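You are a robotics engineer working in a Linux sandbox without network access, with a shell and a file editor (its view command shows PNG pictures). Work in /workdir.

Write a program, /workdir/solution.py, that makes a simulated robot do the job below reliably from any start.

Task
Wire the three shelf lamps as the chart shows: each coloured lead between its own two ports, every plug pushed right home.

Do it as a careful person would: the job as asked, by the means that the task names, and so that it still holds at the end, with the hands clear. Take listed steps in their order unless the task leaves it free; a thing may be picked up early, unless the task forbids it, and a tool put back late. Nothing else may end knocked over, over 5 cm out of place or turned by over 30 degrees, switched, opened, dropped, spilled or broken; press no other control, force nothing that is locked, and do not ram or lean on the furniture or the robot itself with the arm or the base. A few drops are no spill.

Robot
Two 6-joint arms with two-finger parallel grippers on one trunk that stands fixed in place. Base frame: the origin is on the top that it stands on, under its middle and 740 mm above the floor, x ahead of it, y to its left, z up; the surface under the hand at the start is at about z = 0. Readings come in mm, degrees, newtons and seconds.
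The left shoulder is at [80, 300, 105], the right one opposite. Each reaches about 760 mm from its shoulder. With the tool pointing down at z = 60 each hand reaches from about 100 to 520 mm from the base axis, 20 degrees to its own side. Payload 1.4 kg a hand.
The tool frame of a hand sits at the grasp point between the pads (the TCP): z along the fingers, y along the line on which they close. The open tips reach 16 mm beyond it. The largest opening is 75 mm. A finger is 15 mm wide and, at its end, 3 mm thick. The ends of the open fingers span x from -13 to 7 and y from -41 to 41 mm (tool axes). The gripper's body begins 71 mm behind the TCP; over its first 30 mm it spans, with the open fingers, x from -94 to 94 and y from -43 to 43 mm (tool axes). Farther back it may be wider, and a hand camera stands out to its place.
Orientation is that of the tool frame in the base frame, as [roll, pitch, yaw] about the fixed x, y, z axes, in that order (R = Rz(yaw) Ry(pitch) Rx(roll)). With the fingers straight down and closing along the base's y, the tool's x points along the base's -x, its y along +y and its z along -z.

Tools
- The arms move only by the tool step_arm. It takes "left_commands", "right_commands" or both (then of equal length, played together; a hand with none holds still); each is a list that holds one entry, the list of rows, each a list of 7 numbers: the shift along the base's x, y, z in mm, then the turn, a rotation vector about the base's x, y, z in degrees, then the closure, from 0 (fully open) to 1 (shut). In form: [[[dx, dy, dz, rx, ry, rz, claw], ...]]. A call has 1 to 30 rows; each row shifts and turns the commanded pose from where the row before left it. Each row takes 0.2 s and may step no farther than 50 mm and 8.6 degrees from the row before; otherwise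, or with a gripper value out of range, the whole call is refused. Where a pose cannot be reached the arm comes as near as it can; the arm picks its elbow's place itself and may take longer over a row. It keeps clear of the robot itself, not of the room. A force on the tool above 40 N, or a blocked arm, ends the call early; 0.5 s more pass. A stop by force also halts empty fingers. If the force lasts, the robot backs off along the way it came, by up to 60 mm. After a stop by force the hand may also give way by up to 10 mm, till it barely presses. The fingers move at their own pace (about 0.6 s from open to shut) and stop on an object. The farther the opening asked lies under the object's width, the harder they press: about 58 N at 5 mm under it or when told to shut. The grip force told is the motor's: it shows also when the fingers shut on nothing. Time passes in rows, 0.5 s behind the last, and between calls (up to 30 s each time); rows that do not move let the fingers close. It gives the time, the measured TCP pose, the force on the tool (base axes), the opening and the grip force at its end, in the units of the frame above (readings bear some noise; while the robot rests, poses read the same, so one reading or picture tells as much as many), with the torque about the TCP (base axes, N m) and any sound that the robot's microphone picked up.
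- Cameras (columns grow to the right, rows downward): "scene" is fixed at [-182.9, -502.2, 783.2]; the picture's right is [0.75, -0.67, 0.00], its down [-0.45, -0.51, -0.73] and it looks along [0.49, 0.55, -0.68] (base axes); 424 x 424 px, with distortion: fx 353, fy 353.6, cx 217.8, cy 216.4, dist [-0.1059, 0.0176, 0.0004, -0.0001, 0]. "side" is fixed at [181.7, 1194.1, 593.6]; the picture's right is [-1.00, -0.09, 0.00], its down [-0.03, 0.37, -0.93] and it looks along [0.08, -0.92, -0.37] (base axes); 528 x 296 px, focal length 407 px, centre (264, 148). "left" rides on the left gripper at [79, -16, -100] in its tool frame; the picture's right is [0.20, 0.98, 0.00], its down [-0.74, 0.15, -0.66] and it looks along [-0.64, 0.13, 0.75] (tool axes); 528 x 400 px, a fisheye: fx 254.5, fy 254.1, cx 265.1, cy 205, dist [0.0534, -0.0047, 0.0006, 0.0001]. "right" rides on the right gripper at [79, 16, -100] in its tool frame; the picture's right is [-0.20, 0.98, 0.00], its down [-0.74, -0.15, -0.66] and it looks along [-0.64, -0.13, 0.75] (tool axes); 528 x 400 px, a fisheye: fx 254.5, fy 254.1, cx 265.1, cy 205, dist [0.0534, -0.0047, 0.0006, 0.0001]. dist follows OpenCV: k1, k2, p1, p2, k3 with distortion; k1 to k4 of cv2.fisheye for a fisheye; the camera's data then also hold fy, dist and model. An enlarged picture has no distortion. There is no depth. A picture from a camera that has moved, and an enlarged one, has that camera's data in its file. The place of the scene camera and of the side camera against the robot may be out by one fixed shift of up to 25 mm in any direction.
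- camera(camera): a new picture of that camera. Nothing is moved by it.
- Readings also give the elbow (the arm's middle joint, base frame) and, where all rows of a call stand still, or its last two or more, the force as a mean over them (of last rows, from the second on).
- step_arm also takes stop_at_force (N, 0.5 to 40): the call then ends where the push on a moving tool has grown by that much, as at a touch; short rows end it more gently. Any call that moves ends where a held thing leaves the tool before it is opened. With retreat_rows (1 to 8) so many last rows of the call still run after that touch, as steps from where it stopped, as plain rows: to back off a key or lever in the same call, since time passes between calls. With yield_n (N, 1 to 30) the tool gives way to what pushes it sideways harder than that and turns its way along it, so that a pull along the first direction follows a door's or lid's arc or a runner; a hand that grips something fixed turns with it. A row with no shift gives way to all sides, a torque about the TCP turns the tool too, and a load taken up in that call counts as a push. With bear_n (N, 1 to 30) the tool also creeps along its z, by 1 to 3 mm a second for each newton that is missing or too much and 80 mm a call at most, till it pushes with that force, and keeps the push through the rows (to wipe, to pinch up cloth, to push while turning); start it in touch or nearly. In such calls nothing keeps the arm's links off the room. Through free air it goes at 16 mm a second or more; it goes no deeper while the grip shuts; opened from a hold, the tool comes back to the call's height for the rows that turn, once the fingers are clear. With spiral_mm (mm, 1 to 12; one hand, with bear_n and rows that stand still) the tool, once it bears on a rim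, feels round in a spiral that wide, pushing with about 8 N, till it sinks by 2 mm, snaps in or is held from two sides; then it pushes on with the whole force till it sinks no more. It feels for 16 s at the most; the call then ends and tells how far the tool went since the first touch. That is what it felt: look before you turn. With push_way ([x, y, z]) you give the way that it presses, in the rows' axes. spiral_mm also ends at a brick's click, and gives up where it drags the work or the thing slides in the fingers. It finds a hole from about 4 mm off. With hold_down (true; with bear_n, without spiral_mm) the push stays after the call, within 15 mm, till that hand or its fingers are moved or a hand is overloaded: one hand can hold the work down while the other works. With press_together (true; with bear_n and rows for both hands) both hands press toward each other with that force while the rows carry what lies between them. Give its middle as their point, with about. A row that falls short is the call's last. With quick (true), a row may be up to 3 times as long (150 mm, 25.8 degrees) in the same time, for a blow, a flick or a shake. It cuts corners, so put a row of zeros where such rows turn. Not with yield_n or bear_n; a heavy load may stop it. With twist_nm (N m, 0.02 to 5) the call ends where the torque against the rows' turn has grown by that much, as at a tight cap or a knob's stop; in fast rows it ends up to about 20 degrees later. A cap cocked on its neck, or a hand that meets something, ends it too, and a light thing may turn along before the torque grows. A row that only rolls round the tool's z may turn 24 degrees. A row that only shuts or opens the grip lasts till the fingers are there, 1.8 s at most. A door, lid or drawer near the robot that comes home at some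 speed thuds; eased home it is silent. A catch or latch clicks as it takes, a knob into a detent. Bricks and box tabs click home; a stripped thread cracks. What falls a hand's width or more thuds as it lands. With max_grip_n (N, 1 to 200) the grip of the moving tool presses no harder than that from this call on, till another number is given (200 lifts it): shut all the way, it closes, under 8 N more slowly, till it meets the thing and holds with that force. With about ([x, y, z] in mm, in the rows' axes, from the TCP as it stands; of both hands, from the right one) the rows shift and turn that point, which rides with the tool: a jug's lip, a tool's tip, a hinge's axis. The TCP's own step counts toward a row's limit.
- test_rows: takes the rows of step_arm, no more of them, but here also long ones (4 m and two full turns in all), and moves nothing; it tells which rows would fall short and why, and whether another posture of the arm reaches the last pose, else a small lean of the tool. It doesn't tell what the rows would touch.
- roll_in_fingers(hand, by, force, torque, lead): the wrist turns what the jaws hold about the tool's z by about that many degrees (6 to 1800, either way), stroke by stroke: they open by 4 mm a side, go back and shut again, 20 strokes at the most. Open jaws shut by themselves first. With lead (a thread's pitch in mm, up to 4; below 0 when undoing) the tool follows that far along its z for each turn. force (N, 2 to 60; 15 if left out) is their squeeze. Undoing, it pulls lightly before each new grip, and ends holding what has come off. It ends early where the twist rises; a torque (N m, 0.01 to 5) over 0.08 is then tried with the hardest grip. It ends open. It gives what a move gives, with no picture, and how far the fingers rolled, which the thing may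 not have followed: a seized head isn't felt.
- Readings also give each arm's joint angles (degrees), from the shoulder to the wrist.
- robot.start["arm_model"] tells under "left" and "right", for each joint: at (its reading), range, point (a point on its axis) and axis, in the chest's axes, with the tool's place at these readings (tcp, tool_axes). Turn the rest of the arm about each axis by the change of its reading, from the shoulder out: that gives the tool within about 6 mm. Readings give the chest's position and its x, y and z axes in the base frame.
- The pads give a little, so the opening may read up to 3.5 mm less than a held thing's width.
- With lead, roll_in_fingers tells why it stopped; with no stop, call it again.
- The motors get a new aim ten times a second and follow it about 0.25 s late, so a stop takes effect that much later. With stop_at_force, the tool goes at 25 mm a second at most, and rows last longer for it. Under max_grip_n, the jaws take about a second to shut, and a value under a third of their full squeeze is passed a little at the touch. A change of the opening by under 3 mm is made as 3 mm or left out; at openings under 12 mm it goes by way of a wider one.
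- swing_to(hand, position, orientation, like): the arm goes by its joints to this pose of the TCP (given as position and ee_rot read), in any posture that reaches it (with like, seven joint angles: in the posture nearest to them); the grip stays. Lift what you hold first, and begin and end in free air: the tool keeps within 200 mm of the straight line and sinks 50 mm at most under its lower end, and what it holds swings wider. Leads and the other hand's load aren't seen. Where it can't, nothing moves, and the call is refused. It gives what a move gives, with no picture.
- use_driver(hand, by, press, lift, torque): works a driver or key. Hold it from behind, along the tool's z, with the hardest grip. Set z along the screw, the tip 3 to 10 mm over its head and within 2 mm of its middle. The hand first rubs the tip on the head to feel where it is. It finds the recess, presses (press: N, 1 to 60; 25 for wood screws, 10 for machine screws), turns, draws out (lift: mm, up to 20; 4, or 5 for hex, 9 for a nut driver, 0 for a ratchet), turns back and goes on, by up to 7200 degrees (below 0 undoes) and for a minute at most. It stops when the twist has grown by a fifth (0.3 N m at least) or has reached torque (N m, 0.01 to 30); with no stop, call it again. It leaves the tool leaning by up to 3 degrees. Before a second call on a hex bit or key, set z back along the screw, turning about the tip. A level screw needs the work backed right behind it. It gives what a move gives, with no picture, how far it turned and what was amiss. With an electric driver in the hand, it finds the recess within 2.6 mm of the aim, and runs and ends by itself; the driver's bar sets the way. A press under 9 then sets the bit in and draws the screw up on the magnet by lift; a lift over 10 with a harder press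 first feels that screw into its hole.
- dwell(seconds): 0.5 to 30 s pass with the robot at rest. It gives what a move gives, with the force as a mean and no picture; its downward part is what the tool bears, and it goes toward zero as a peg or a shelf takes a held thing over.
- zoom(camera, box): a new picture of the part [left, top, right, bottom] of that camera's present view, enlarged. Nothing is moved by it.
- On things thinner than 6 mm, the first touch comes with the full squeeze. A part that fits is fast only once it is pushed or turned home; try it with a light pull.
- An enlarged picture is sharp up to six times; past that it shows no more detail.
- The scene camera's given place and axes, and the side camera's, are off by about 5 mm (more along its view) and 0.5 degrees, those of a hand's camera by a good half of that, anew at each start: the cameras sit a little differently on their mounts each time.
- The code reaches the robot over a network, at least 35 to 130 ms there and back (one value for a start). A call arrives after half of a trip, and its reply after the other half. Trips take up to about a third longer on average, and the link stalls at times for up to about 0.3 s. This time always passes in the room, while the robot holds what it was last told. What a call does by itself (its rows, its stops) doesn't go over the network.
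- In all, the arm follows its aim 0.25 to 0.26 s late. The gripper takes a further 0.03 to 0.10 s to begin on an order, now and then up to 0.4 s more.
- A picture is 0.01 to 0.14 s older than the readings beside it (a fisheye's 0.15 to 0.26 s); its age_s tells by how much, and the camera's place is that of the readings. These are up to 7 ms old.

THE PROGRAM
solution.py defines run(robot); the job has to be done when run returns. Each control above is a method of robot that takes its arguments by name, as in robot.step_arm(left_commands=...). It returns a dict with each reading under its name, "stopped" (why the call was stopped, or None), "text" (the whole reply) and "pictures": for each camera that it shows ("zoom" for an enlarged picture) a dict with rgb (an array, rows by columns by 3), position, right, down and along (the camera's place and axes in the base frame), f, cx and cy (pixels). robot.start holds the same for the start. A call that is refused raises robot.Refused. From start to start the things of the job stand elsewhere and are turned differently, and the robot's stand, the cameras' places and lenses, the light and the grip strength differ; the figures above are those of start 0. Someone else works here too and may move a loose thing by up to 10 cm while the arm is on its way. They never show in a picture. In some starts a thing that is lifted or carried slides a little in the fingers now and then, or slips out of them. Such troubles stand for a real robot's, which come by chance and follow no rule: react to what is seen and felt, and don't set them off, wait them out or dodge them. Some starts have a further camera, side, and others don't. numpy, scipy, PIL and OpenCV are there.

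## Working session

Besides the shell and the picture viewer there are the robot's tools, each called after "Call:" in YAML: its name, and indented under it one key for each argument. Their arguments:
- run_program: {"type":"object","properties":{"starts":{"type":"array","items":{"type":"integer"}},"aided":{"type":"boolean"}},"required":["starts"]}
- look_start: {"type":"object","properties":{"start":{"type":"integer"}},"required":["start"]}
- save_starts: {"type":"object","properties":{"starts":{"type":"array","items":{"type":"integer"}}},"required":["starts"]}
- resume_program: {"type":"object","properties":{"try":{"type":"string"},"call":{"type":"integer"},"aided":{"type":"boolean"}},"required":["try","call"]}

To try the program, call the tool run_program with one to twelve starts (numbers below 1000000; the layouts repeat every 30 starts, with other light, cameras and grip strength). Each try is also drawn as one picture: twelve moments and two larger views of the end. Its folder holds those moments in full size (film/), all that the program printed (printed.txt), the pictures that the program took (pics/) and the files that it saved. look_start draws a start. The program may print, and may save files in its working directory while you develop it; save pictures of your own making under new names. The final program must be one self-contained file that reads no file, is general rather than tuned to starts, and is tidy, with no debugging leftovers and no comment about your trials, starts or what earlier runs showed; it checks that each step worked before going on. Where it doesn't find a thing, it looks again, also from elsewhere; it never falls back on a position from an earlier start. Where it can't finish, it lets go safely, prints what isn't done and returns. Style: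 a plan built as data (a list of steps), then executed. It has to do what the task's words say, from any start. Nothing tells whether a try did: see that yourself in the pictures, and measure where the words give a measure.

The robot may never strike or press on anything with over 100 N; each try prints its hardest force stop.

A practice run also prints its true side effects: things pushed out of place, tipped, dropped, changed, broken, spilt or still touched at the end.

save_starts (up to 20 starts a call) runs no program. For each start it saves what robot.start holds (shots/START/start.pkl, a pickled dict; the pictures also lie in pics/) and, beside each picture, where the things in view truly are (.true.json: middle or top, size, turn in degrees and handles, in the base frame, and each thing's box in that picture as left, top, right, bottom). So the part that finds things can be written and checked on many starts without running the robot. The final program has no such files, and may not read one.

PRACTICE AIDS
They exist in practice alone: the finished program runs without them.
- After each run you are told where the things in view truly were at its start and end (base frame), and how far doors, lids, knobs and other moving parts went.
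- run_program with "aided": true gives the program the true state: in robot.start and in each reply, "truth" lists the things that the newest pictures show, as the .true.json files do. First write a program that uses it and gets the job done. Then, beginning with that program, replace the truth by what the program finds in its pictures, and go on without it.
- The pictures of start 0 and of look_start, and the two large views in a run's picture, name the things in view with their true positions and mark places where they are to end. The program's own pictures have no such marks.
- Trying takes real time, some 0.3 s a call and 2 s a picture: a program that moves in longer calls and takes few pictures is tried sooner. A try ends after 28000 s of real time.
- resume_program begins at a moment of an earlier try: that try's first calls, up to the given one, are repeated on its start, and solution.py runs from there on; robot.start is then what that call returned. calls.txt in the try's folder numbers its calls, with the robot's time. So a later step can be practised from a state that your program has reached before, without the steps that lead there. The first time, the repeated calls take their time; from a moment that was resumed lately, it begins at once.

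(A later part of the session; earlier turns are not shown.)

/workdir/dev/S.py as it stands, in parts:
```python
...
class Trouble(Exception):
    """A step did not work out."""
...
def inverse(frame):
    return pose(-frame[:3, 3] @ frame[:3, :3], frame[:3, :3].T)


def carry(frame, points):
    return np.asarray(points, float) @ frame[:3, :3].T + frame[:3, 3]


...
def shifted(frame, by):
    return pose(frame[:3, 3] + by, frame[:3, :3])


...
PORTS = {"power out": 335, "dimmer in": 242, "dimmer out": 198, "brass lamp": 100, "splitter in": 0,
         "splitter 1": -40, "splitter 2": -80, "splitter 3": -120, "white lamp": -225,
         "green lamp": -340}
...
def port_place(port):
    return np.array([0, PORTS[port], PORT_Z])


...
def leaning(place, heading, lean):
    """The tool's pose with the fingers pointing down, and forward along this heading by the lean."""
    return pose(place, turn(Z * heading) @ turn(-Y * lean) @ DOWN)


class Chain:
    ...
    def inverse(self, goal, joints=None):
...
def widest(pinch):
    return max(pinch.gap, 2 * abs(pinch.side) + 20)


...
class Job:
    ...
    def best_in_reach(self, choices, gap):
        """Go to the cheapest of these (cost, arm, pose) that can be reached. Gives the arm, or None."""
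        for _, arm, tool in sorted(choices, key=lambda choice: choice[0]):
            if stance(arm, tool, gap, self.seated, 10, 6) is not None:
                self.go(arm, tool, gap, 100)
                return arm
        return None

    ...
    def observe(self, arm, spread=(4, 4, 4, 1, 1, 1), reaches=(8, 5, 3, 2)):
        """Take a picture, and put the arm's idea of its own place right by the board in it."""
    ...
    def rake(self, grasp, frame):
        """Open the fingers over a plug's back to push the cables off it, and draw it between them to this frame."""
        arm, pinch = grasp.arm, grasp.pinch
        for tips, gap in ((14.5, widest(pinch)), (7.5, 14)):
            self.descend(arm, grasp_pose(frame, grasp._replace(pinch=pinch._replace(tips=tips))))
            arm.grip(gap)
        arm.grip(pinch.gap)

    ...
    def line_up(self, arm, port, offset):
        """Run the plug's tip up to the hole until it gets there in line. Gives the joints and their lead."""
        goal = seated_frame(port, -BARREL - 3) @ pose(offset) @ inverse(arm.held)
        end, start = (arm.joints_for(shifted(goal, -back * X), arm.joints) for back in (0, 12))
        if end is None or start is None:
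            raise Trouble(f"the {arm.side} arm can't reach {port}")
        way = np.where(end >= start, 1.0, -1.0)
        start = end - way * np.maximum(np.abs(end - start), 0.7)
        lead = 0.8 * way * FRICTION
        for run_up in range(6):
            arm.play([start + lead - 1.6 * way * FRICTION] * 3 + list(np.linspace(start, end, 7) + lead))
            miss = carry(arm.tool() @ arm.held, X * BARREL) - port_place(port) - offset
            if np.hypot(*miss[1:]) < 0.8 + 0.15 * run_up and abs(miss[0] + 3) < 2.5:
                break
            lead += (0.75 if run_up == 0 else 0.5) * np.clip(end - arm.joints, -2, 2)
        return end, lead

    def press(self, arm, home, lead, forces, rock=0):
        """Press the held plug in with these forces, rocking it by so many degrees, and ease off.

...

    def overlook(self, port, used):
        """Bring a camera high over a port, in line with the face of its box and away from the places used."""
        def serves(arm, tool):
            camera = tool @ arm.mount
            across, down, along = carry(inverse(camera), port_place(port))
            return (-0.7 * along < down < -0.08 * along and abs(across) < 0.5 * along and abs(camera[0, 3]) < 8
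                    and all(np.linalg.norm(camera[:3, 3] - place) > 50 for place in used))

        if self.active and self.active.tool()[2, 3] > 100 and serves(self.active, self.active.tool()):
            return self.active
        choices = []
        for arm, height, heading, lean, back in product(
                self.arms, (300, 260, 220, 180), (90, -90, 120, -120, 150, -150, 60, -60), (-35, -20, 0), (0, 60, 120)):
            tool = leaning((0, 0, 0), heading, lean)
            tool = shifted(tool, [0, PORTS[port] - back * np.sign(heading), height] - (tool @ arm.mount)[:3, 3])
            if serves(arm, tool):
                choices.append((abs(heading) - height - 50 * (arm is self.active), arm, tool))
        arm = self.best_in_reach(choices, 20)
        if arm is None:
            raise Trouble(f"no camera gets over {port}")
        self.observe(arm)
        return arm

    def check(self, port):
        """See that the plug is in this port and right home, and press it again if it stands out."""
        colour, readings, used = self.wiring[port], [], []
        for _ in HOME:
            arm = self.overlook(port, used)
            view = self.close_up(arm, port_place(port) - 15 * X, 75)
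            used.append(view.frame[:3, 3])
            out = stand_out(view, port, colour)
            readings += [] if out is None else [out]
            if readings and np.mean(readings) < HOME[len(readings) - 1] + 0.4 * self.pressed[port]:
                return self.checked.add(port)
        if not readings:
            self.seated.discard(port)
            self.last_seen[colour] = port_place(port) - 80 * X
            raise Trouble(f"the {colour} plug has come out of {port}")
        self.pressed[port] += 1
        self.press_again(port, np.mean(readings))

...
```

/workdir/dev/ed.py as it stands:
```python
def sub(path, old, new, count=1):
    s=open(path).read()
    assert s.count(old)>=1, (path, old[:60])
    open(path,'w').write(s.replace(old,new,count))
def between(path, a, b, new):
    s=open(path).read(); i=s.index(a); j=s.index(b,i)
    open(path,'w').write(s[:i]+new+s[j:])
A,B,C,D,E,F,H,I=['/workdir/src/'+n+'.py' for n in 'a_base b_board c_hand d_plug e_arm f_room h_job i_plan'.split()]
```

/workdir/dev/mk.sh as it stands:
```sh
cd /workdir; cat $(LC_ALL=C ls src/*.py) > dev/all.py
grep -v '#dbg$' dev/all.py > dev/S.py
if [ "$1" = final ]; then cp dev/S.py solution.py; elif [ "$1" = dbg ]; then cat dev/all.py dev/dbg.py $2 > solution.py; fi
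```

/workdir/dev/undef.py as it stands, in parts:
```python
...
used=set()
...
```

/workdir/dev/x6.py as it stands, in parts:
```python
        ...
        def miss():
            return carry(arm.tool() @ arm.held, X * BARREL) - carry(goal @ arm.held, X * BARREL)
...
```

```bash
cd /workdir; cat src/e_arm.py src/f_room.py
```

```text
# ---------------------------------------------------------------- the arms

FRICTION = np.array([0.4, 1.0, 1.0, 1.15, 0.85, 0.9])           # degrees that a joint trails its aim
STIFFNESS = np.radians([80, 80, 80, 10, 10, 10]) * 1000         # N mm to a degree
TURNING = [0, 1, 3, 4, 5, 6]
BOARD_AHEAD = 450                                               # the middle of the search for the board
DOWN = np.diag([-1.0, 1.0, -1.0])


def leaning(place, heading, lean):
    """The tool's pose with the fingers pointing down, and forward along this heading by the lean."""
    return pose(place, turn(Z * heading) @ turn(-Y * lean) @ DOWN)


class Chain:
    """The kinematics of one arm in the robot's base frame."""

    def __init__(self, model, chest):
        self.rest = np.array(model["at"])[TURNING]
        self.low, self.high = np.array(model["range"])[TURNING].T
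        self.points = np.array(model["point"])[TURNING] + chest
        self.axes = unit(np.array(model["axis"])[TURNING])
        self.tool = pose(np.add(model["tcp"], chest), squared_up(np.transpose(model["tool_axes"])))

    def links(self, joints):
        """The tool's pose, and a point on each joint's axis with that axis."""
        frame, pivots, axes = np.eye(4), [], []
        for axis, point, angle in zip(self.axes, self.points, joints - self.rest):
            pivots.append(carry(frame, point))
            axes.append(frame[:3, :3] @ axis)
            swing = turn(axis * angle)
            frame = frame @ pose(point - swing @ point, swing)
        return frame @ self.tool, np.array(pivots), np.array(axes)

    def forward(self, joints):
        return self.links(joints)[0]

    def slopes(self, joints, point=(0, 0, 0)):
        """The tool's pose, and how a point of it shifts and turns with each joint."""
        tool, pivots, axes = self.links(joints)
        return tool, np.vstack([np.radians(np.cross(axes, carry(tool, point) - pivots)).T, axes.T])

    def inverse(self, goal, joints=None):
        if joints is None:
            out = carry(goal, -166 * Z) - self.points[0]
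            bearing, mirror = np.degrees(np.arctan2(out[1], out[0])), np.sign(self.axes[0, 2])
            roll = wrapped(heading_of(goal @ pose(axes=turn(Z * 90))) - 90 - bearing)
            joints = np.array([mirror * bearing, 15, 100, 50, 90, -mirror * roll])
        for _ in range(25):
            tool, slopes = self.slopes(joints)
            error = np.r_[goal[:3, 3] - tool[:3, 3], turn_of(goal[:3, :3] @ tool[:3, :3].T)]
            if np.abs(error).max() < 0.005:
                return joints
            step = np.linalg.lstsq(slopes, error, rcond=1e-4)[0]
            joints = joints + step * min(1, 20 / np.abs(step).max())
        return None

    def margin(self, joints):
        """Degrees left to the nearest limit, or to the stretched elbow."""
        return min((joints - self.low).min(), (self.high - joints).min(), (joints[2] - 18) / 2)

    def cramped(self, joints):
        """Whether the hand is so near its own shoulder that only the robot can tell if it is clear."""
        hand = carry(self.forward(joints), HAND_SKIN)
        near = np.linalg.norm(hand[:, :2] - self.points[0, :2], axis=1) < 80
        return joints[2] > 144 or (near & (hand[:, 2] < 180)).any()


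class Arm:
    """One arm with its camera. It learns from its pictures of the board where it truly is."""

    def __init__(self, robot, side):
        self.robot, self.side = robot, side
        self.chain = Chain(robot.start["arm_model"][side], robot.start["chest position"])
        self.read(robot.start)
        self.aim, self.bias = self.chain.forward(self.joints), np.zeros(6)
        self.gap, self.held, self.wide = 75.0, None, None
        self.mount = camera_mount(side)
        self.stand, self.errors, self.fixes = pose(-BOARD_AHEAD * X), np.zeros(18), []
        self.local, self.local_joints = np.zeros(6), self.joints

    def read(self, reply):
        self.reply = reply  #dbg
        told = np.array(reply[self.side + "_joint angles"])[TURNING]
        axes = Rotation.from_euler("xyz", reply[self.side + "_ee_rot"], degrees=True).as_matrix()
        joints = self.chain.inverse(pose(reply[self.side + "_position"], axes), told)
        self.joints = told if joints is None else joints
        self.opening, self.time = reply[self.side + "_finger_gap"], reply["time"]

    # ---- where the tool truly is

    def base(self, errors=None):
        errors = self.errors if errors is None else errors
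        return pose((*errors[:2], 0), turn(Z * errors[2])) @ self.stand

    def modelled(self, joints, errors):
        """The tool's pose with the base's place, joint offsets, sag and a last twist put right."""
        sag = np.r_[0, errors[9:12], 0, 0] * (joints - self.chain.rest) / 100
        return self.base(errors) @ self.chain.forward(joints + errors[3:9] + sag) @ twist(errors[12:])

    def tool(self, joints=None):
        joints = self.joints if joints is None else joints
        fade = np.exp(-0.5 * np.sum(((joints - self.local_joints) / 20) ** 2))
        return self.modelled(joints, self.errors) @ twist(fade * self.local)

    def own_side(self, place, heading, lean):
        """A pose that is given in the base frame for the left arm, mirrored for the right one."""
        sign = 1 if self.side == "left" else -1
        return self.base() @ leaning(np.multiply(place, [1, sign, 1]), heading * sign, lean)

    def joints_for(self, goal, near=None):
        """The joint readings at which the tool truly has this pose, or None if it is out of reach."""
        back = inverse(self.base())
        joints = self.chain.inverse(back @ goal) if near is None else near
        for _ in range(3):
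            if joints is not None:
                joints = self.chain.inverse(back @ goal @ inverse(back @ self.tool(joints)) @ self.chain.forward(joints), joints)
        return joints if joints is not None and self.chain.margin(joints) > 0 else None

    def learn(self, fix, joints):
        """Take in where the camera was seen to be at these joint readings."""
        slack = np.diag(np.square([0.6, 0.6, 0.6, 0.2, 0.2, 0.2]))
        weight = np.linalg.cholesky(np.linalg.inv(np.linalg.inv(fix.information) + slack)).T
        self.fixes = self.fixes[:6] + self.fixes[6:][-20:] + [(joints, inverse(fix.frame), weight)]
        spread = [30, 30, 5] + [2] * 6 + [1.5] * 3 + [1.5] * 3 + [0.5] * 3

        def errors(x):
            return np.concatenate([w @ twist_of(seen @ self.modelled(angles, x) @ self.mount)
                                   for angles, seen, w in self.fixes])

        self.errors, _ = solve(errors, self.errors, spread, outlier=3, rounds=2 if len(self.fixes) > 4 else 6)
        camera = self.modelled(joints, self.errors) @ self.mount
        step = np.linalg.solve(fix.information + np.linalg.inv(4 * slack),
                               fix.information @ twist_of(inverse(camera) @ fix.frame))
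        self.local, self.local_joints = twist_of(self.mount @ twist(step) @ inverse(self.mount)), joints

    # ---- pictures

    def view(self, picture, margin):
        view = View(picture, self.tool() @ self.mount)
        gap = self.opening if self.held is None else 2 * RADIUS
        view.hidden = np.maximum(view.hidden, hand_cover(view, self.mount, gap, margin))
        return view

    def look(self, margin=1.0):
        self.wide = self.view(self.robot.camera(camera=self.side)["pictures"][self.side], margin)
        return self.wide

    def zoom(self, place, width):
        """An enlarged picture of this many millimetres around a place."""
        frame = self.tool() @ self.mount
        half = np.clip(self.wide.scale(place, frame) * width / 2, 40, 150)
        middle = np.clip(self.wide.project(place, frame), half, self.wide.size - half)
        box = [int(round(k)) for k in (*(middle - half), *(middle + half))]
        return self.view(self.robot.zoom(camera=self.side, box=box)["pictures"]["zoom"], 0.3)

    # ---- moving

    def play(self, aims, gap=None):
        """Send the motors through these joint angles. Gives the robot's replies as text."""
        self.gap = self.gap if gap is None else gap
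        claw = float(np.clip(1 - self.gap / 75, 0, 1))
        rows, aim = [], self.aim
        for joints in aims:
            goal = self.chain.forward(np.clip(joints + self.bias, self.chain.low + 2, self.chain.high - 2))
            size = max(np.linalg.norm(goal[:3, 3] - aim[:3, 3]) / 45,
                       np.linalg.norm(turn_of(goal[:3, :3] @ aim[:3, :3].T)) / 8)
            for left in range(int(size) + 1, 0, -1):
                part = blend(aim, goal, 1 / left)
                shift = np.round(part[:3, 3] - aim[:3, 3], 1)
                swing = np.round(turn_of(part[:3, :3] @ aim[:3, :3].T), 1)
                aim = pose(aim[:3, 3] + shift, turn(swing) @ aim[:3, :3])
                rows.append(([*shift.tolist(), *swing.tolist(), claw], aim))
        text = ""
        for first in range(0, len(rows), 30):
            batch = rows[first:first + 30]
            reply = self.robot.step_arm(**{self.side + "_commands": [[row for row, _ in batch]]})
            self.read(reply)
            self.aim, text = batch[-1][1], text + reply["text"]
            trace(self, reply)  #dbg
            if reply["stopped"] or "out of reach" in reply["text"]:
                self.aim, self.bias = self.chain.forward(self.joints), np.zeros(6)
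                if reply["stopped"]:
                    raise Stopped(f"the {self.side} arm was stopped ({reply['stopped']})", text)
                raise Short(f"the {self.side} arm fell short", text)
        return text

    def hindered(self, path):
        """Whether the robot finds that the arm would meet its body on a path, or a little nearer in."""
        if not any(map(self.chain.cramped, path)):
            return False
        rows, aim = [], self.aim
        for joints in path[::-len(path) // 15][::-1]:
            goal = self.chain.forward(joints)
            goal = shifted(goal, 7 * unit((self.chain.points[0] - goal[:3, 3]) * [1, 1, 0]) * (len(path) == 1))
            rows.append([*(goal - aim)[:3, 3].tolist(), *turn_of(goal[:3, :3] @ aim[:3, :3].T).tolist(), 0.5])
            aim = goal
        text = self.robot.test_rows(**{self.side + "_commands": [rows]})["text"]
        note("    test", len(path), text[:150])  #dbg
        return "fall short" in text

    def line(self, joints, goal, step):
        """Joint angles along a straight line of the tool from these angles on, or None."""
        start, path = self.tool(joints), [joints]
        size = max(np.linalg.norm(goal[:3, 3] - start[:3, 3]) / step,
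                   np.linalg.norm(turn_of(goal[:3, :3] @ start[:3, :3].T)) / min(7, step / 3))
        for share in np.linspace(0, 1, int(size) + 2)[1:]:
            path.append(self.joints_for(blend(start, goal, share), path[-1]))
            if path[-1] is None:
                return None
        return path[1:]

    def follow(self, path, gap=None):
        """Go along a path of joint angles, each joint led ahead by its friction."""
        lead, aims = np.zeros(6), []
        for before, joints in zip([self.joints, *path], path):
            lead = np.clip(lead + 8 * (joints - before), -FRICTION, FRICTION)
            aims.append(joints + 0.8 * lead)
        self.play(aims + path[-1:], gap)

    def move(self, goal, step):
        path = self.line(self.joints, goal, step)
        if path is None:
            raise Trouble(f"the {self.side} arm can't go that way")
        self.follow(path)

    def settle(self, goal, within=(2.5, 2.5, 0.9), tries=3):
        """Come to rest at a pose close by. Swinging the aims ever less leaves no friction standing."""
        joints = self.joints_for(goal, self.joints)
        if joints is None:
            raise Trouble(f"the {self.side} arm can't reach there")
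        sizes = [*np.repeat([1.3, -1.15, 1.0, -0.85, 0.7, -0.5], 2), 0]
        for _ in range(tries):
            self.play([joints + size * FRICTION * [1, 1, -1, 1, 1, 1] for size in sizes])
            self.bias = np.clip(self.bias + 0.6 * (joints - self.joints), -2, 2)
            if (np.abs(self.tool()[:3, 3] - goal[:3, 3]) < within).all():
                break

    def strain(self, joints, force):
        """How far the aims have to lead to press on the held plug with this force."""
        slopes = self.chain.slopes(joints, self.held[:3, 3])[1][:3]
        return slopes.T @ (force @ self.base()[:3, :3]) * np.degrees(1) / STIFFNESS

    def grip(self, gap):
        self.play([self.joints] * 4, gap)


# ---------------------------------------------------------------- keeping clear

def spaced(corners, pitch):
    """Points along the lines between all of these corners."""
    corners = np.array(corners, float)
    return np.vstack([np.linspace(a, b, int(np.linalg.norm(b - a) / pitch) + 2)
                      for k, a in enumerate(corners) for b in corners[k + 1:]])


FINGER_SKIN = np.vstack([spaced(FINGER_PARTS[0], 7), spaced(FINGER_PARTS[1], 14),
                         spaced([(-52, 0, -47), (-52, 18, -50), (-94, 0, -66), (-94, 18, -66)], 10)])
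HAND_SKIN = np.vstack([spaced([(x, y, z) for x in (-94, 20) for y in (-43, 43) for z in (-71, -101)], 16),
                       spaced([(x, y, z) for x in (60, 97) for y in (-38, 38) for z in (-88, -130)], 16),
                       spaced([(x, y, z) for x in (-35, 35) for y in (-35, 35) for z in (-101, -200)], 25)])
FIXTURES = [(low, high) for low, high, _ in BOXES + [PLANK]] + [
    ((15, 205, 62), (50, 235, 80)), ((85, -700, 0), (400, 700, 400))] + [
    ((12, PORTS[port] - 24, 62), (70, PORTS[port] + 24, 129)) for port in PORTS if "lamp" in port]


def clearance(arm, joints, gap, taken):
    """How far the hand stays from the table, the board, the plugs in it and the rest of the robot."""
    tool, base = arm.tool(joints), arm.base()
    fingers = carry(tool, np.vstack([on_finger(FINGER_SKIN, gap, sign) for sign in (1, -1)]))
    hand = carry(tool, HAND_SKIN)
    points = np.vstack([fingers, hand])
    boxes = FIXTURES + [((-32, PORTS[port] - 5, 29), (0, PORTS[port] + 5, 39)) for port in taken]
    low, high = np.array(boxes).transpose(1, 0, 2)[:, :, None]
    room = np.linalg.norm(np.maximum(0, np.maximum(low - points, points - high)), axis=2).min()
    other = -1 if arm.side == "left" else 1
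    posts = carry(base, [(0, 0, 0)] + [(x, 320 * other, 0) for x in (60, 180, 300)])
    wrist = carry(base, arm.chain.links(joints)[1][3:5])
    sides = min(points[:, 1].min(), wrist[:, 1].min() - 40) - (PLANK[0][1] - 190)
    return min(room, sides, hand[:, 2].min() - 15, fingers[:, 2].min() + 10,
               np.linalg.norm(points[:, :2] - posts[:, None, :2], axis=2).min() - 70)


def stance(arm, tool, gap, taken, room=4, margin=3.5):
    """The joint angles for this pose of the tool if it is within reach and clear, else None."""
    joints = arm.joints_for(tool)
    if joints is None or arm.chain.margin(joints) < margin or clearance(arm, joints, gap, taken) < room:
        return None
    return None if arm.hindered([joints]) else joints


def ways(arm, goal, end, height):
    """Paths for the tool to a pose: up, across and down."""
    start = arm.tool()
    for rise, back in ((0, 0), (0, 40), (30, 0), (30, 60), (60, 0), (60, 30), (-30, 0), (0, 100), (100, 0)):
        first, last = (shifted(tool, X * min(0, -30 - back - tool[0, 3]) * (back > 0) + Z * max(0, height + rise - tool[2, 3]))
                       for tool in (start, goal))
        up, over = arm.line(arm.joints, first, 20), arm.joints_for(last, end)
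        down = None if up is None or over is None else arm.line(over, goal, 20)
        if down is None:
            continue
        steps = int(max(np.abs(over - up[-1]).max() / 5, np.linalg.norm(first[:3, 3] - last[:3, 3]) / 35)) + 2
        for across in (arm.line(up[-1], last, 35), list(np.linspace(up[-1], over, steps)[1:])):
            if across is not None and np.abs(across[-1] - over).max() < 1:
                yield up + across + down


def route(arm, goal, taken, height=75):
    """The first path to a pose that keeps well clear, or else the one that keeps clearest."""
    end = arm.joints_for(goal)
    if end is None:
        raise Trouble(f"the {arm.side} arm can't reach there")
    gap, tight = max(arm.gap, arm.opening), []
    needed = min(8, *(clearance(arm, joints, gap, taken) - 1.5 for joints in (arm.joints, end)))
    for path in ways(arm, goal, end, height):
        room = min(clearance(arm, joints, gap, taken) for joints in path)
        if room > min(1, needed) and not arm.hindered(path):
            if room > needed:
                return path
            tight.append((room, path))
    if not tight:
        raise Trouble(f"the {arm.side} arm has no clear way")
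    return max(tight, key=lambda way: way[0])[1]
```

```bash
cd /workdir; cp -r src src_v6; cd dev; cat t41.py; cat > e70.py <<'EOF'
from ed import *
between(H, "    def overlook(self, port, used):", "    def check(self, port):", '''    def overlook(self, port, used):
        """Bring a camera high over a port, in line with the face of its box and away from the places used."""
        def serves(camera):
            across, down, along = carry(inverse(camera), [port_place(port), port_place(port) - 40 * X]).T
            return abs(camera[0, 3]) < 8 and (
                (-0.7 * along < down) & (down < -0.22 * along) & (np.abs(across) < 0.5 * along)).all()

        arm, choices = self.active, []
        if arm and not used and arm.tool()[2, 3] > 100 and serves(arm.tool() @ arm.mount):
            return arm
        for arm, height, swing, sign, lean, back in product(
                self.arms, (300, 260, 220, 185), (90, 105, 120, 150, 60), (1, -1), (-35, -20, 0, 20), (0, 60, 120, 180)):
            tool = leaning((0, 0, 0), sign * swing, lean)
            tool = shifted(tool, [0, PORTS[port] - sign * back, height] - (tool @ arm.mount)[:3, 3])
            if serves(tool @ arm.mount):
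                stale = any(np.linalg.norm((tool @ arm.mount)[:3, 3] - place) < 50 for place in used)
                choices.append((swing - height - 50 * (arm is self.active) + 500 * stale, arm, tool))
        arm = self.best_in_reach(choices, 20)
        if arm is None:
            raise Trouble(f"no camera gets over {port}")
        self.observe(arm)
        return arm

''')
sub(H, "((14.5, widest(pinch)), (7.5, 14))", "((15.5, widest(pinch)), (7.5, 14))")
sub(H, '''            if np.hypot(*miss[1:]) < 0.8 + 0.15 * run_up and abs(miss[0] + 3) < 2.5:
                break
            lead += (0.75 if run_up == 0 else 0.5) * np.clip(end - arm.joints, -2, 2)
        return end, lead
''', '''            if np.hypot(*miss[1:]) < 0.8 + 0.15 * run_up and abs(miss[0] + 3) < 2.5:
                break
            lead += (0.75 if run_up == 0 else 0.5) * np.clip(end - arm.joints, -2, 2)
        if np.hypot(*miss[1:]) > 2.8:
            raise Trouble(f"something holds the hand back from {port}")
        return end, lead
''')
EOF
python e70.py; cd ..; sh dev/mk.sh; cd dev; python undef.py S.py
```

```text
from mock import *
S.Arm.hindered=lambda s,p:False
for by in (-75,25,125):
    arms=arms_for(by)
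    for port in PORTS:
        res=[]
        for arm,z in product(arms,(300,260,220)):
            ok=[]
            for heading,lean,back in product((90,-90,120,-120,150,-150,60,-60),(-35,-20,0),(0,60,120,180)):
                tool=leaning((0,0,0),heading,lean); cam=tool@arm.mount
                tool=shifted(tool,np.array([0,PORTS[port]-back*np.sign(heading),z])-cam[:3,3])
                across, down, along = carry(inverse(tool@arm.mount), port_place(port)-X*np.array([[0],[40]])).T
                if not ((-0.7 * along < down) & (down < -0.22 * along) & (abs(across) < 0.5 * along)).all(): continue
                if stance(arm,tool,20,set(),10,6) is not None: ok.append((heading,lean,back))
            if ok: res.append(f'{arm.side[0]}{z}:{len(ok)} {sorted({o[0] for o in ok})}')
        print(by,port,*res)
unused local hue colour_maps
unused local values likeness
unused local seen likeness
unused local share stand_out
unused local other clearance
unused local arms grasps
unused local bends grasps
unused local slopes press
unused top {'run', '_'}
long lines 11 lines 1810
```

```bash
cd /workdir; cat src/a_base.py src/b_board.py src/bb_chart.py src/c_hand.py
```

```text
"""Wire the three shelf lamps as the chart shows.

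Units are mm, degrees and newtons. Poses are 4 x 4 matrices in the board's frame: the origin lies
on the table under the splitter's IN port, x points into the boxes, y to the left and z up.
"""
from collections import Counter, namedtuple
from contextlib import suppress
from itertools import combinations, islice, permutations, product

import cv2
import numpy as np
from scipy.optimize import linear_sum_assignment
from scipy.spatial.transform import Rotation

X, Y, Z = np.eye(3)


class Trouble(Exception):
    """A step did not work out."""


class Hidden(Trouble):
    """A plug is nowhere to be seen."""


class Stopped(Trouble):
    """A move ended before its last row."""

    def __init__(self, why, text):
        super().__init__(why)
        self.text = text


class Short(Stopped):
    """A move ended where the arm can reach no farther."""


# ---------------------------------------------------------------- geometry

def unit(v):
    return v / (np.linalg.norm(v, axis=-1, keepdims=True) + 1e-12)


def turn(vector):
    return cv2.Rodrigues(np.radians(np.asarray(vector, float)))[0]


def turn_of(matrix):
    return Rotation.from_matrix(matrix).as_rotvec(degrees=True)


def pose(place=(0, 0, 0), axes=np.eye(3)):
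    result = np.eye(4)
    result[:3, :3], result[:3, 3] = axes, place
    return result


def inverse(frame):
    return pose(-frame[:3, 3] @ frame[:3, :3], frame[:3, :3].T)


def carry(frame, points):
    return np.asarray(points, float) @ frame[:3, :3].T + frame[:3, 3]


def twist(step):
    """The pose that a shift and a rotation vector, six numbers in all, stand for."""
    return pose(step[:3], turn(step[3:]))


def twist_of(frame):
    return np.r_[frame[:3, 3], turn_of(frame[:3, :3])]


def shifted(frame, by):
    return pose(frame[:3, 3] + by, frame[:3, :3])


def blend(a, b, share):
    axes = turn(share * turn_of(b[:3, :3] @ a[:3, :3].T)) @ a[:3, :3]
    return pose(a[:3, 3] + share * (b[:3, 3] - a[:3, 3]), axes)


def squared_up(axes):
    u, _, v = np.linalg.svd(axes)
    return u @ v


def heading_of(frame):
    return np.degrees(np.arctan2(frame[1, 0], frame[0, 0]))


def distance(a, b):
    return np.linalg.norm(a[:2] - b[:2])


def bell(value, width):
    return np.exp(-0.5 * (value / width) ** 2)


def wrapped(angle):
    return (angle + 180) % 360 - 180


def solve(errors, x, spread, outlier=None, rounds=4):
    """Least squares with a prior of zero mean on x. Gives x and its information matrix."""
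    x, prior = np.array(x, float), np.diag(1 / np.square(spread, dtype=float))
    for _ in range(rounds):
        e = errors(x)
        slope = np.stack([(errors(x + step) - e) / 1e-3 for step in np.eye(len(x)) * 1e-3], 1)
        weight = np.ones(len(e)) if outlier is None else 1 / (1 + (e / outlier) ** 2)
        information = slope.T @ (slope * weight[:, None]) + prior
        x -= np.linalg.solve(information, slope.T @ (weight * e) + prior @ x)
    return x, information


# ---------------------------------------------------------------- pictures

class View:
    """A picture with its lens. `frame` is the camera's pose: x right, y down, z along the view."""

    def __init__(self, picture, frame=None):
        self.rgb = picture["rgb"].astype(np.float32)
        self.focal = np.array([picture["f"], picture.get("fy", picture["f"])])
        self.centre = np.array([picture["cx"], picture["cy"]]) - 0.5
        self.fisheye = picture["dist"] if picture.get("model") == "fisheye" else None
        self.size = np.array(self.rgb.shape[1::-1])
        self.frame = frame
        self.grey = cv2.GaussianBlur(self.rgb.mean(2), (0, 0), 0.5)
        self.root = cv2.GaussianBlur(np.sqrt(self.rgb + 4), (0, 0), 0.8)
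        self.hidden = np.zeros(self.rgb.shape[:2], np.float32)
        if self.fisheye is not None:
            columns, rows = np.meshgrid(*map(np.arange, self.size))
            self.hidden[np.hypot(columns - self.centre[0], rows - self.centre[1]) > 256] = 1

    def project(self, points, frame=None):
        frame = self.frame if frame is None else frame
        ray = (points - frame[:3, 3]) @ frame[:3, :3]
        if self.fisheye is None:
            flat = ray[..., :2] / np.maximum(ray[..., 2:], 1e-3)
        else:
            out = np.hypot(ray[..., 0], ray[..., 1]) + 1e-9
            angle = np.arctan2(out, ray[..., 2])
            angle = angle * np.polyval([*self.fisheye[::-1], 1], angle ** 2)
            flat = ray[..., :2] * (angle / out)[..., None]
        return flat * self.focal + self.centre

    def sample(self, image, pixels, outside=None):
        grid = np.clip(pixels, -9, 9999).astype(np.float32).reshape(-1, pixels.shape[-2], 2)
        border = cv2.BORDER_REPLICATE if outside is None else cv2.BORDER_CONSTANT
        values = cv2.remap(image, grid, None, cv2.INTER_LINEAR, borderMode=border,
                           borderValue=outside or 0)
        return values.reshape(pixels.shape[:-1] + image.shape[2:])

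    def shows(self, pixels):
        return self.sample(self.hidden, pixels, outside=1) < 0.01

    def scale(self, points, frame=None):
        """Pixels to a millimetre at these points."""
        frame = self.frame if frame is None else frame
        ray = points - frame[:3, 3]
        depth = ray @ frame[:3, 2] if self.fisheye is None else np.linalg.norm(ray, axis=-1)
        return self.focal[0] / np.maximum(depth, 10)

    def normals(self, points, along, outward, frame=None):
        """The pixels of outline points and the outline's outward directions in the picture."""
        pixels = self.project(points, frame)
        across = unit(self.project(points + 0.1 * along, frame) - pixels)[:, ::-1] * [1, -1]
        side = ((self.project(points + 0.1 * outward, frame) - pixels) * across).sum(1)
        return pixels, across * np.sign(side)[:, None]

    def edges(self, image, pixels, across, reach):
        """The nearest strong edges along these directions, and their strengths.

        In a grey image only rises count, in a colour image any change.
        """
        steps = np.arange(-np.ceil(reach) - 1.5, np.ceil(reach) + 1.6, 0.5)
        lines = pixels[:, None] + steps[:, None] * across[:, None]
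        along = (across[:, ::-1] * [1, -1])[:, None]
        profile = sum(self.sample(image, lines + k * along) for k in (-1.5, -0.5, 0.5, 1.5)) / 4
        rise, steps = profile[:, 2:] - profile[:, :-2], steps[1:-1]
        rise = np.linalg.norm(rise, axis=2) if rise.ndim == 3 else rise
        peak = (rise[:, 1:-1] >= rise[:, :-2]) & (rise[:, 1:-1] >= rise[:, 2:])
        best = (peak * rise[:, 1:-1] * np.exp(-0.5 * (steps[1:-1] / reach) ** 2)).argmax(1)
        each = np.arange(len(best))
        before, at, after = (rise[each, best + k] for k in range(3))
        offset = steps[best + 1] + 0.5 * summit(before, at, after)
        return pixels + offset[:, None] * across, at * peak[each, best]


def summit(before, at, after):
    """Where the parabola through three evenly spaced values peaks."""
    return np.clip(0.5 * (before - after) / (before - 2 * at + after - 1e-9), -1, 1)


# ---------------------------------------------------------------- the board

PORT_Z = 34.0
PORTS = {"power out": 335, "dimmer in": 242, "dimmer out": 198, "brass lamp": 100, "splitter in": 0,
         "splitter 1": -40, "splitter 2": -80, "splitter 3": -120, "white lamp": -225,
         "green lamp": -340}
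BOXES = [((0, y - half, 11.2), (62, y + half, 62), 4.3) for y, half in
         ((335, 37.2), (220, 47.5), (100, 27.5), (-60, 85), (-225, 27.5), (-340, 27.5))]
PLANK = ((0.4, -400, 0), (70, 390, 11.6), 1.0)
Fix = namedtuple("Fix", "frame information share ports")


def port_place(port):
    return np.array([0, PORTS[port], PORT_Z])


def board_edges(spacing=4):
    """Points on the rounded edges of the boxes: core point, direction, side, radius, box."""
    rows = []
    for index, (low, high, radius) in enumerate(BOXES + [PLANK]):
        middle, half = np.add(low, high) / 2, np.subtract(high, low) / 2 - radius
        for axis, along in enumerate(np.eye(3)):
            count = max(1, int(2 * half[axis] / spacing))
            for signs in ((1, 1), (1, -1), (-1, 1), (-1, -1)):
                side = np.insert(signs, axis, 0)
                for share in (2 * np.arange(count) + 1) / count - 1:
                    rows.append([*middle + half * (side + 0.94 * share * along), *along, *side, radius, index])
    return np.array(rows)


BOARD_EDGES = board_edges()


def board_outline(eye):
    """The outline of the board from this place: points, their directions, outward directions."""
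    core, along, side, radius, owner = np.split(BOARD_EDGES, [3, 6, 9, 10], axis=1)
    outward = unit(np.cross(along, core - eye))
    outward *= np.sign((outward * side).sum(1, keepdims=True))
    points = core + radius * outward
    seen = (outward * side > -1e-9).all(1)
    for index, (low, high, _) in enumerate(BOXES + [PLANK]):
        a, b = ((np.add(corner, inset) - eye) / (points - eye + 1e-9) for corner, inset in ((low, .8), (high, -.8)))
        enter, leave = np.minimum(a, b).max(1), np.maximum(a, b).min(1)
        seen &= (enter >= leave) | (enter >= 1) | (owner[:, 0] == index)
    return points[seen], along[seen], outward[seen]


def find_hole(view, frame, place, reach):
    """The pixel of the port's hole within this many mm of its expected place, or None."""
    pitch, rim = 0.25, 22
    half = int(reach / pitch) + rim
    y, z = np.meshgrid(*[np.arange(-half, half + 1) * pitch] * 2)
    patch = view.sample(view.grey, view.project(place + np.stack([0 * y, y, z], -1), frame))
    radius = np.hypot(*np.meshgrid(*[np.arange(-rim, rim + 1) * pitch] * 2)).astype(np.float32)
    disc = np.clip((radius - 3.0) / 0.8, -0.5, 0.5)
    ring = np.exp(-0.5 * ((radius - 3.3) / 0.45) ** 2) - np.float32(0.3) * (radius < 2.8)
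    score = np.maximum(*(cv2.matchTemplate(patch, form, cv2.TM_CCOEFF_NORMED) for form in (disc, ring)))
    _, best, _, (a, b) = cv2.minMaxLoc(score)
    if best < 0.7 or min(a, b) == 0 or max(a, b) == len(score) - 1:
        return None
    offset = np.array([a + summit(*score[b, a - 1:a + 2]), b + summit(*score[b - 1:b + 2, a])])
    return view.project(place + np.r_[0, (offset + rim - half) * pitch], frame)


def fit_board(view, guess, empty, reaches=(8, 5, 3, 2), spread=(4, 4, 4, 1, 1, 1)):
    """The camera's pose from the board's outline and the holes of the empty ports."""
    x, information, share, holes = np.zeros(6), None, 0, {}
    for reach in reaches:
        frame = guess @ twist(x)
        points, along, outward = board_outline(frame[:3, 3])
        pixels, across = view.normals(points, along, outward, frame)
        keep = view.shows(pixels + 3 * across) & view.shows(pixels - 3 * across)
        keep &= view.scale(points, frame) > 0.6
        if keep.sum() < 30:
            return None
        points, across = points[keep], across[keep]
        found, strength = view.edges(view.root, pixels[keep], across, reach)
        weight = (strength > 0.3) / 1.2
        holes = {}
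        for port in empty:
            place = port_place(port)
            scale = view.scale(place, frame)
            if scale > 0.9 and view.shows(view.project(place + 3.5 * np.array([Y, -Y, Z, -Z]), frame)).all():
                hole = find_hole(view, frame, place, max(1.5, reach / scale))
                if hole is not None:
                    holes[port] = hole
        places = np.reshape([port_place(port) for port in holes], (-1, 3))
        centres = np.reshape(list(holes.values()), (-1, 2))

        def errors(step):
            trial = guess @ twist(step)
            outline = ((view.project(points, trial) - found) * across).sum(1) * weight
            return np.r_[outline, np.tile((view.project(places, trial) - centres).ravel(), 12)]

        x, information = solve(errors, x, spread, outlier=reach / 5)
        share = np.mean((np.abs(errors(x)[:len(points)]) < 0.8) & (weight > 0))
    return Fix(guess @ twist(x), information, share, list(holes))


def search_board(view):
    """The camera's pose when the board may stand anywhere along the table."""
    blurred = cv2.GaussianBlur(view.root, (0, 0), 1.5)
    gx, gy = (cv2.Sobel(blurred, cv2.CV_32F, *order) / 8 for order in ((1, 0), (0, 1)))
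    tensor = np.dstack([(gx * gx - gy * gy).sum(2), 2 * (gx * gy).sum(2)])
    tensor /= np.linalg.norm(tensor, axis=2, keepdims=True) + 0.15 ** 2
    tensor[view.hidden > 0] = 0
    guesses = []
    for y in np.arange(-260, 261, 5):
        points, along, outward = board_outline(view.frame[:3, 3] + Y * y)
        near = view.scale(points - Y * y) > 0.6
        points, along, outward = points[near], along[near], outward[near]
        steps = np.arange(-60, 61, 3)
        for yaw in np.arange(-10, 11, 2) if near.sum() > 30 else ():
            frame = pose(view.frame[:3, 3] + Y * y, turn(Z * yaw) @ view.frame[:3, :3])
            _, across = view.normals(points, along, outward, frame)
            doubled = np.stack([across[:, 0] ** 2 - across[:, 1] ** 2, 2 * across.prod(1)], 1)
            seen = view.sample(tensor, view.project(points - steps[:, None, None] * X, frame), outside=0)
            scores = (seen * doubled).sum((1, 2))
            guesses.append((scores.max(), shifted(frame, X * steps[scores.argmax()])))
    frames = []
    for _, frame in sorted(guesses, key=lambda guess: -guess[0]):
        if len(frames) < 10 and all(np.abs(twist_of(inverse(other) @ frame) / [15, 15, 15, 4, 4, 4]).max() > 1
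                                    for other in frames):
            frames.append(frame)
    fixes = [fit_board(view, frame, PORTS, (12, 8, 6, 4, 3, 2), (10, 10, 10, 3, 3, 3)) for frame in frames]
    return max(filter(None, fixes), key=lambda fix: fix.share + 0.1 * len(fix.ports), default=None)


# ---------------------------------------------------------------- the chart

CHART_FOOT, CHART_UP = np.array([104, 0, 98]), np.array([0.5, 0, 0.866])
INKS = {"red": (0.28, 0.9, 1), "orange": (0.12, 0.58, 1), "yellow": (0.05, 0.25, 1), "blue": (1, 0.8, 0.38),
        "black": (0.9, 0.93, 1)}        # how much red, green and blue light each ink takes away


def chart_readings(view):
    """Count what lines across the chart's wires say: the colours at the ports, from left to right.

    The chart draws the ports in a row, in the order that they have on the board. Just under that
    row a line crosses one wire to a port, and so each colour twice.
    """
    names, readings = list(INKS) * 2, Counter()
    inks = unit(np.array([INKS[name] for name in names]))
    y, up = np.meshgrid(np.arange(360, -360, -1), np.arange(90, 240, 2))
    for slant in np.linspace(-0.09, 0.09, 7):
        pixels = view.project(CHART_FOOT + y[..., None] * Y + (up + slant * y)[..., None] * CHART_UP)
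        light = cv2.GaussianBlur(np.log(view.sample(view.rgb, pixels) + 3), (5, 1), 1.0)
        paper = cv2.morphologyEx(light, cv2.MORPH_CLOSE, np.ones((1, 15), np.uint8))
        ink = cv2.blur(paper - light, (3, 1))
        strength, white = ink.max(2), paper.min(2)
        wires = (strength > 0.18) & (strength == cv2.dilate(strength, np.ones((1, 11), np.uint8)))
        wires &= (white > np.percentile(white, 90) - 0.45) & view.shows(pixels)
        for row in np.flatnonzero(wires.sum(1) == len(PORTS)):
            match = unit(ink[row, wires[row]]) @ inks.T
            wire, chosen = linear_sum_assignment(-match)
            if (match[wire, chosen] > np.maximum(0.96, match.max(1) - 0.02)).all():
                readings[tuple(names[k] for k in chosen)] += 1
    return readings


# ---------------------------------------------------------------- the hand

FINGER_OUTLINE = np.array([(-52.4, 0, -47.3), (-6.3, 0, 15.9), (5.9, 0, 15.7), (6.1, 2.7, 15.8),
                           (6.2, 7.6, -11.7), (6.4, 20.4, -42.5)])
FINGER_PARTS = [[(6, 0, 16), (6, 2.7, 16), (-6.3, 0, 16), (-6.3, 2.7, 16), (6, 0, -12), (6, 7.6, -12), (-27, 0, -12)],
                [(6, 0, -12), (6, 7.6, -12), (-27, 0, -12), (6.5, 22, -43), (7, 23, -62), (7, 0, -62),
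                 (-60, 0, -56), (-30, 19, -50)]]
PALM = [(8, -44, -56), (8, 44, -56), (-20, -44, -64), (-20, 44, -64), (14, -44, -84), (14, 44, -84)]


def camera_mount(side):
    sign = 1 if side == "left" else -1
    right, along = np.array([0.2032 * sign, 0.979, 0]), np.array([-0.643, 0.1335 * sign, 0.754])
    return pose((78.8, -16.4 * sign, -100.2), squared_up(np.column_stack([right, np.cross(along, right), along])))


def on_finger(points, gap, sign):
    return (np.array(points, float) + Y * gap / 2) * [1, sign, 1]


def hand_cover(view, mount, gap, margin):
    """The mask of the pixels that the hand itself takes up, widened by a margin in mm."""
    mask = np.zeros(view.hidden.shape, np.uint8)
    for corners in [on_finger(part, gap, sign) for part in FINGER_PARTS for sign in (1, -1)] + [np.array(PALM, float)]:
        shares = np.linspace(0, 1, 5)[:, None, None, None]
        points = (shares * corners[:, None] + (1 - shares) * corners).reshape(-1, 3)
        pixels = np.clip(view.project(points, mount), -5000, 5000).round().astype(np.int32)
        cv2.fillConvexPoly(mask, cv2.convexHull(pixels), 1)
    size = 2 * round(margin * view.focal[0] / 130) + 1
    return cv2.dilate(mask, cv2.getStructuringElement(cv2.MORPH_ELLIPSE, (size, size))).astype(np.float32)


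def fit_mount(view, mount):
    """The camera's pose on the hand from the outline of the open fingers, and the share that fits."""
    points, along, outward = [], [], []
    for sign in (1, -1):
        corners = on_finger(FINGER_OUTLINE, 75, sign)
        for k, (first, last, count) in enumerate(((.3, .95, 12), (.2, .8, 4), (.3, .7, 6), (.1, .85, 10), (.1, .7, 8))):
            for share in np.linspace(first, last, count):
                points.append(corners[k] + share * (corners[k + 1] - corners[k]))
                along.append(unit(corners[k + 1] - corners[k]))
                outward.append(Z if k == 2 else Y * sign * (1 if k > 2 else -1))
    points, along, outward = map(np.array, (points, along, outward))
    x, zoom = np.zeros(6), view.focal[0] / 254
    for reach in (14, 10, 6, 4, 2):
        pixels, across = view.normals(points, along, outward, mount @ twist(x))
        found, strength = view.edges(view.grey, pixels, across, reach * zoom)
        weight = ((strength > 2) & view.shows(pixels)) / (0.4 * zoom)

        def errors(step):
            return ((view.project(points, mount @ twist(step)) - found) * across).sum(1) * weight

        x, _ = solve(errors, x, (3, 3, 4, 0.25, 0.25, 0.25), outlier=reach / 2)
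    return mount @ twist(x), np.mean((np.abs(errors(x)) < 2) & (weight > 0))
```

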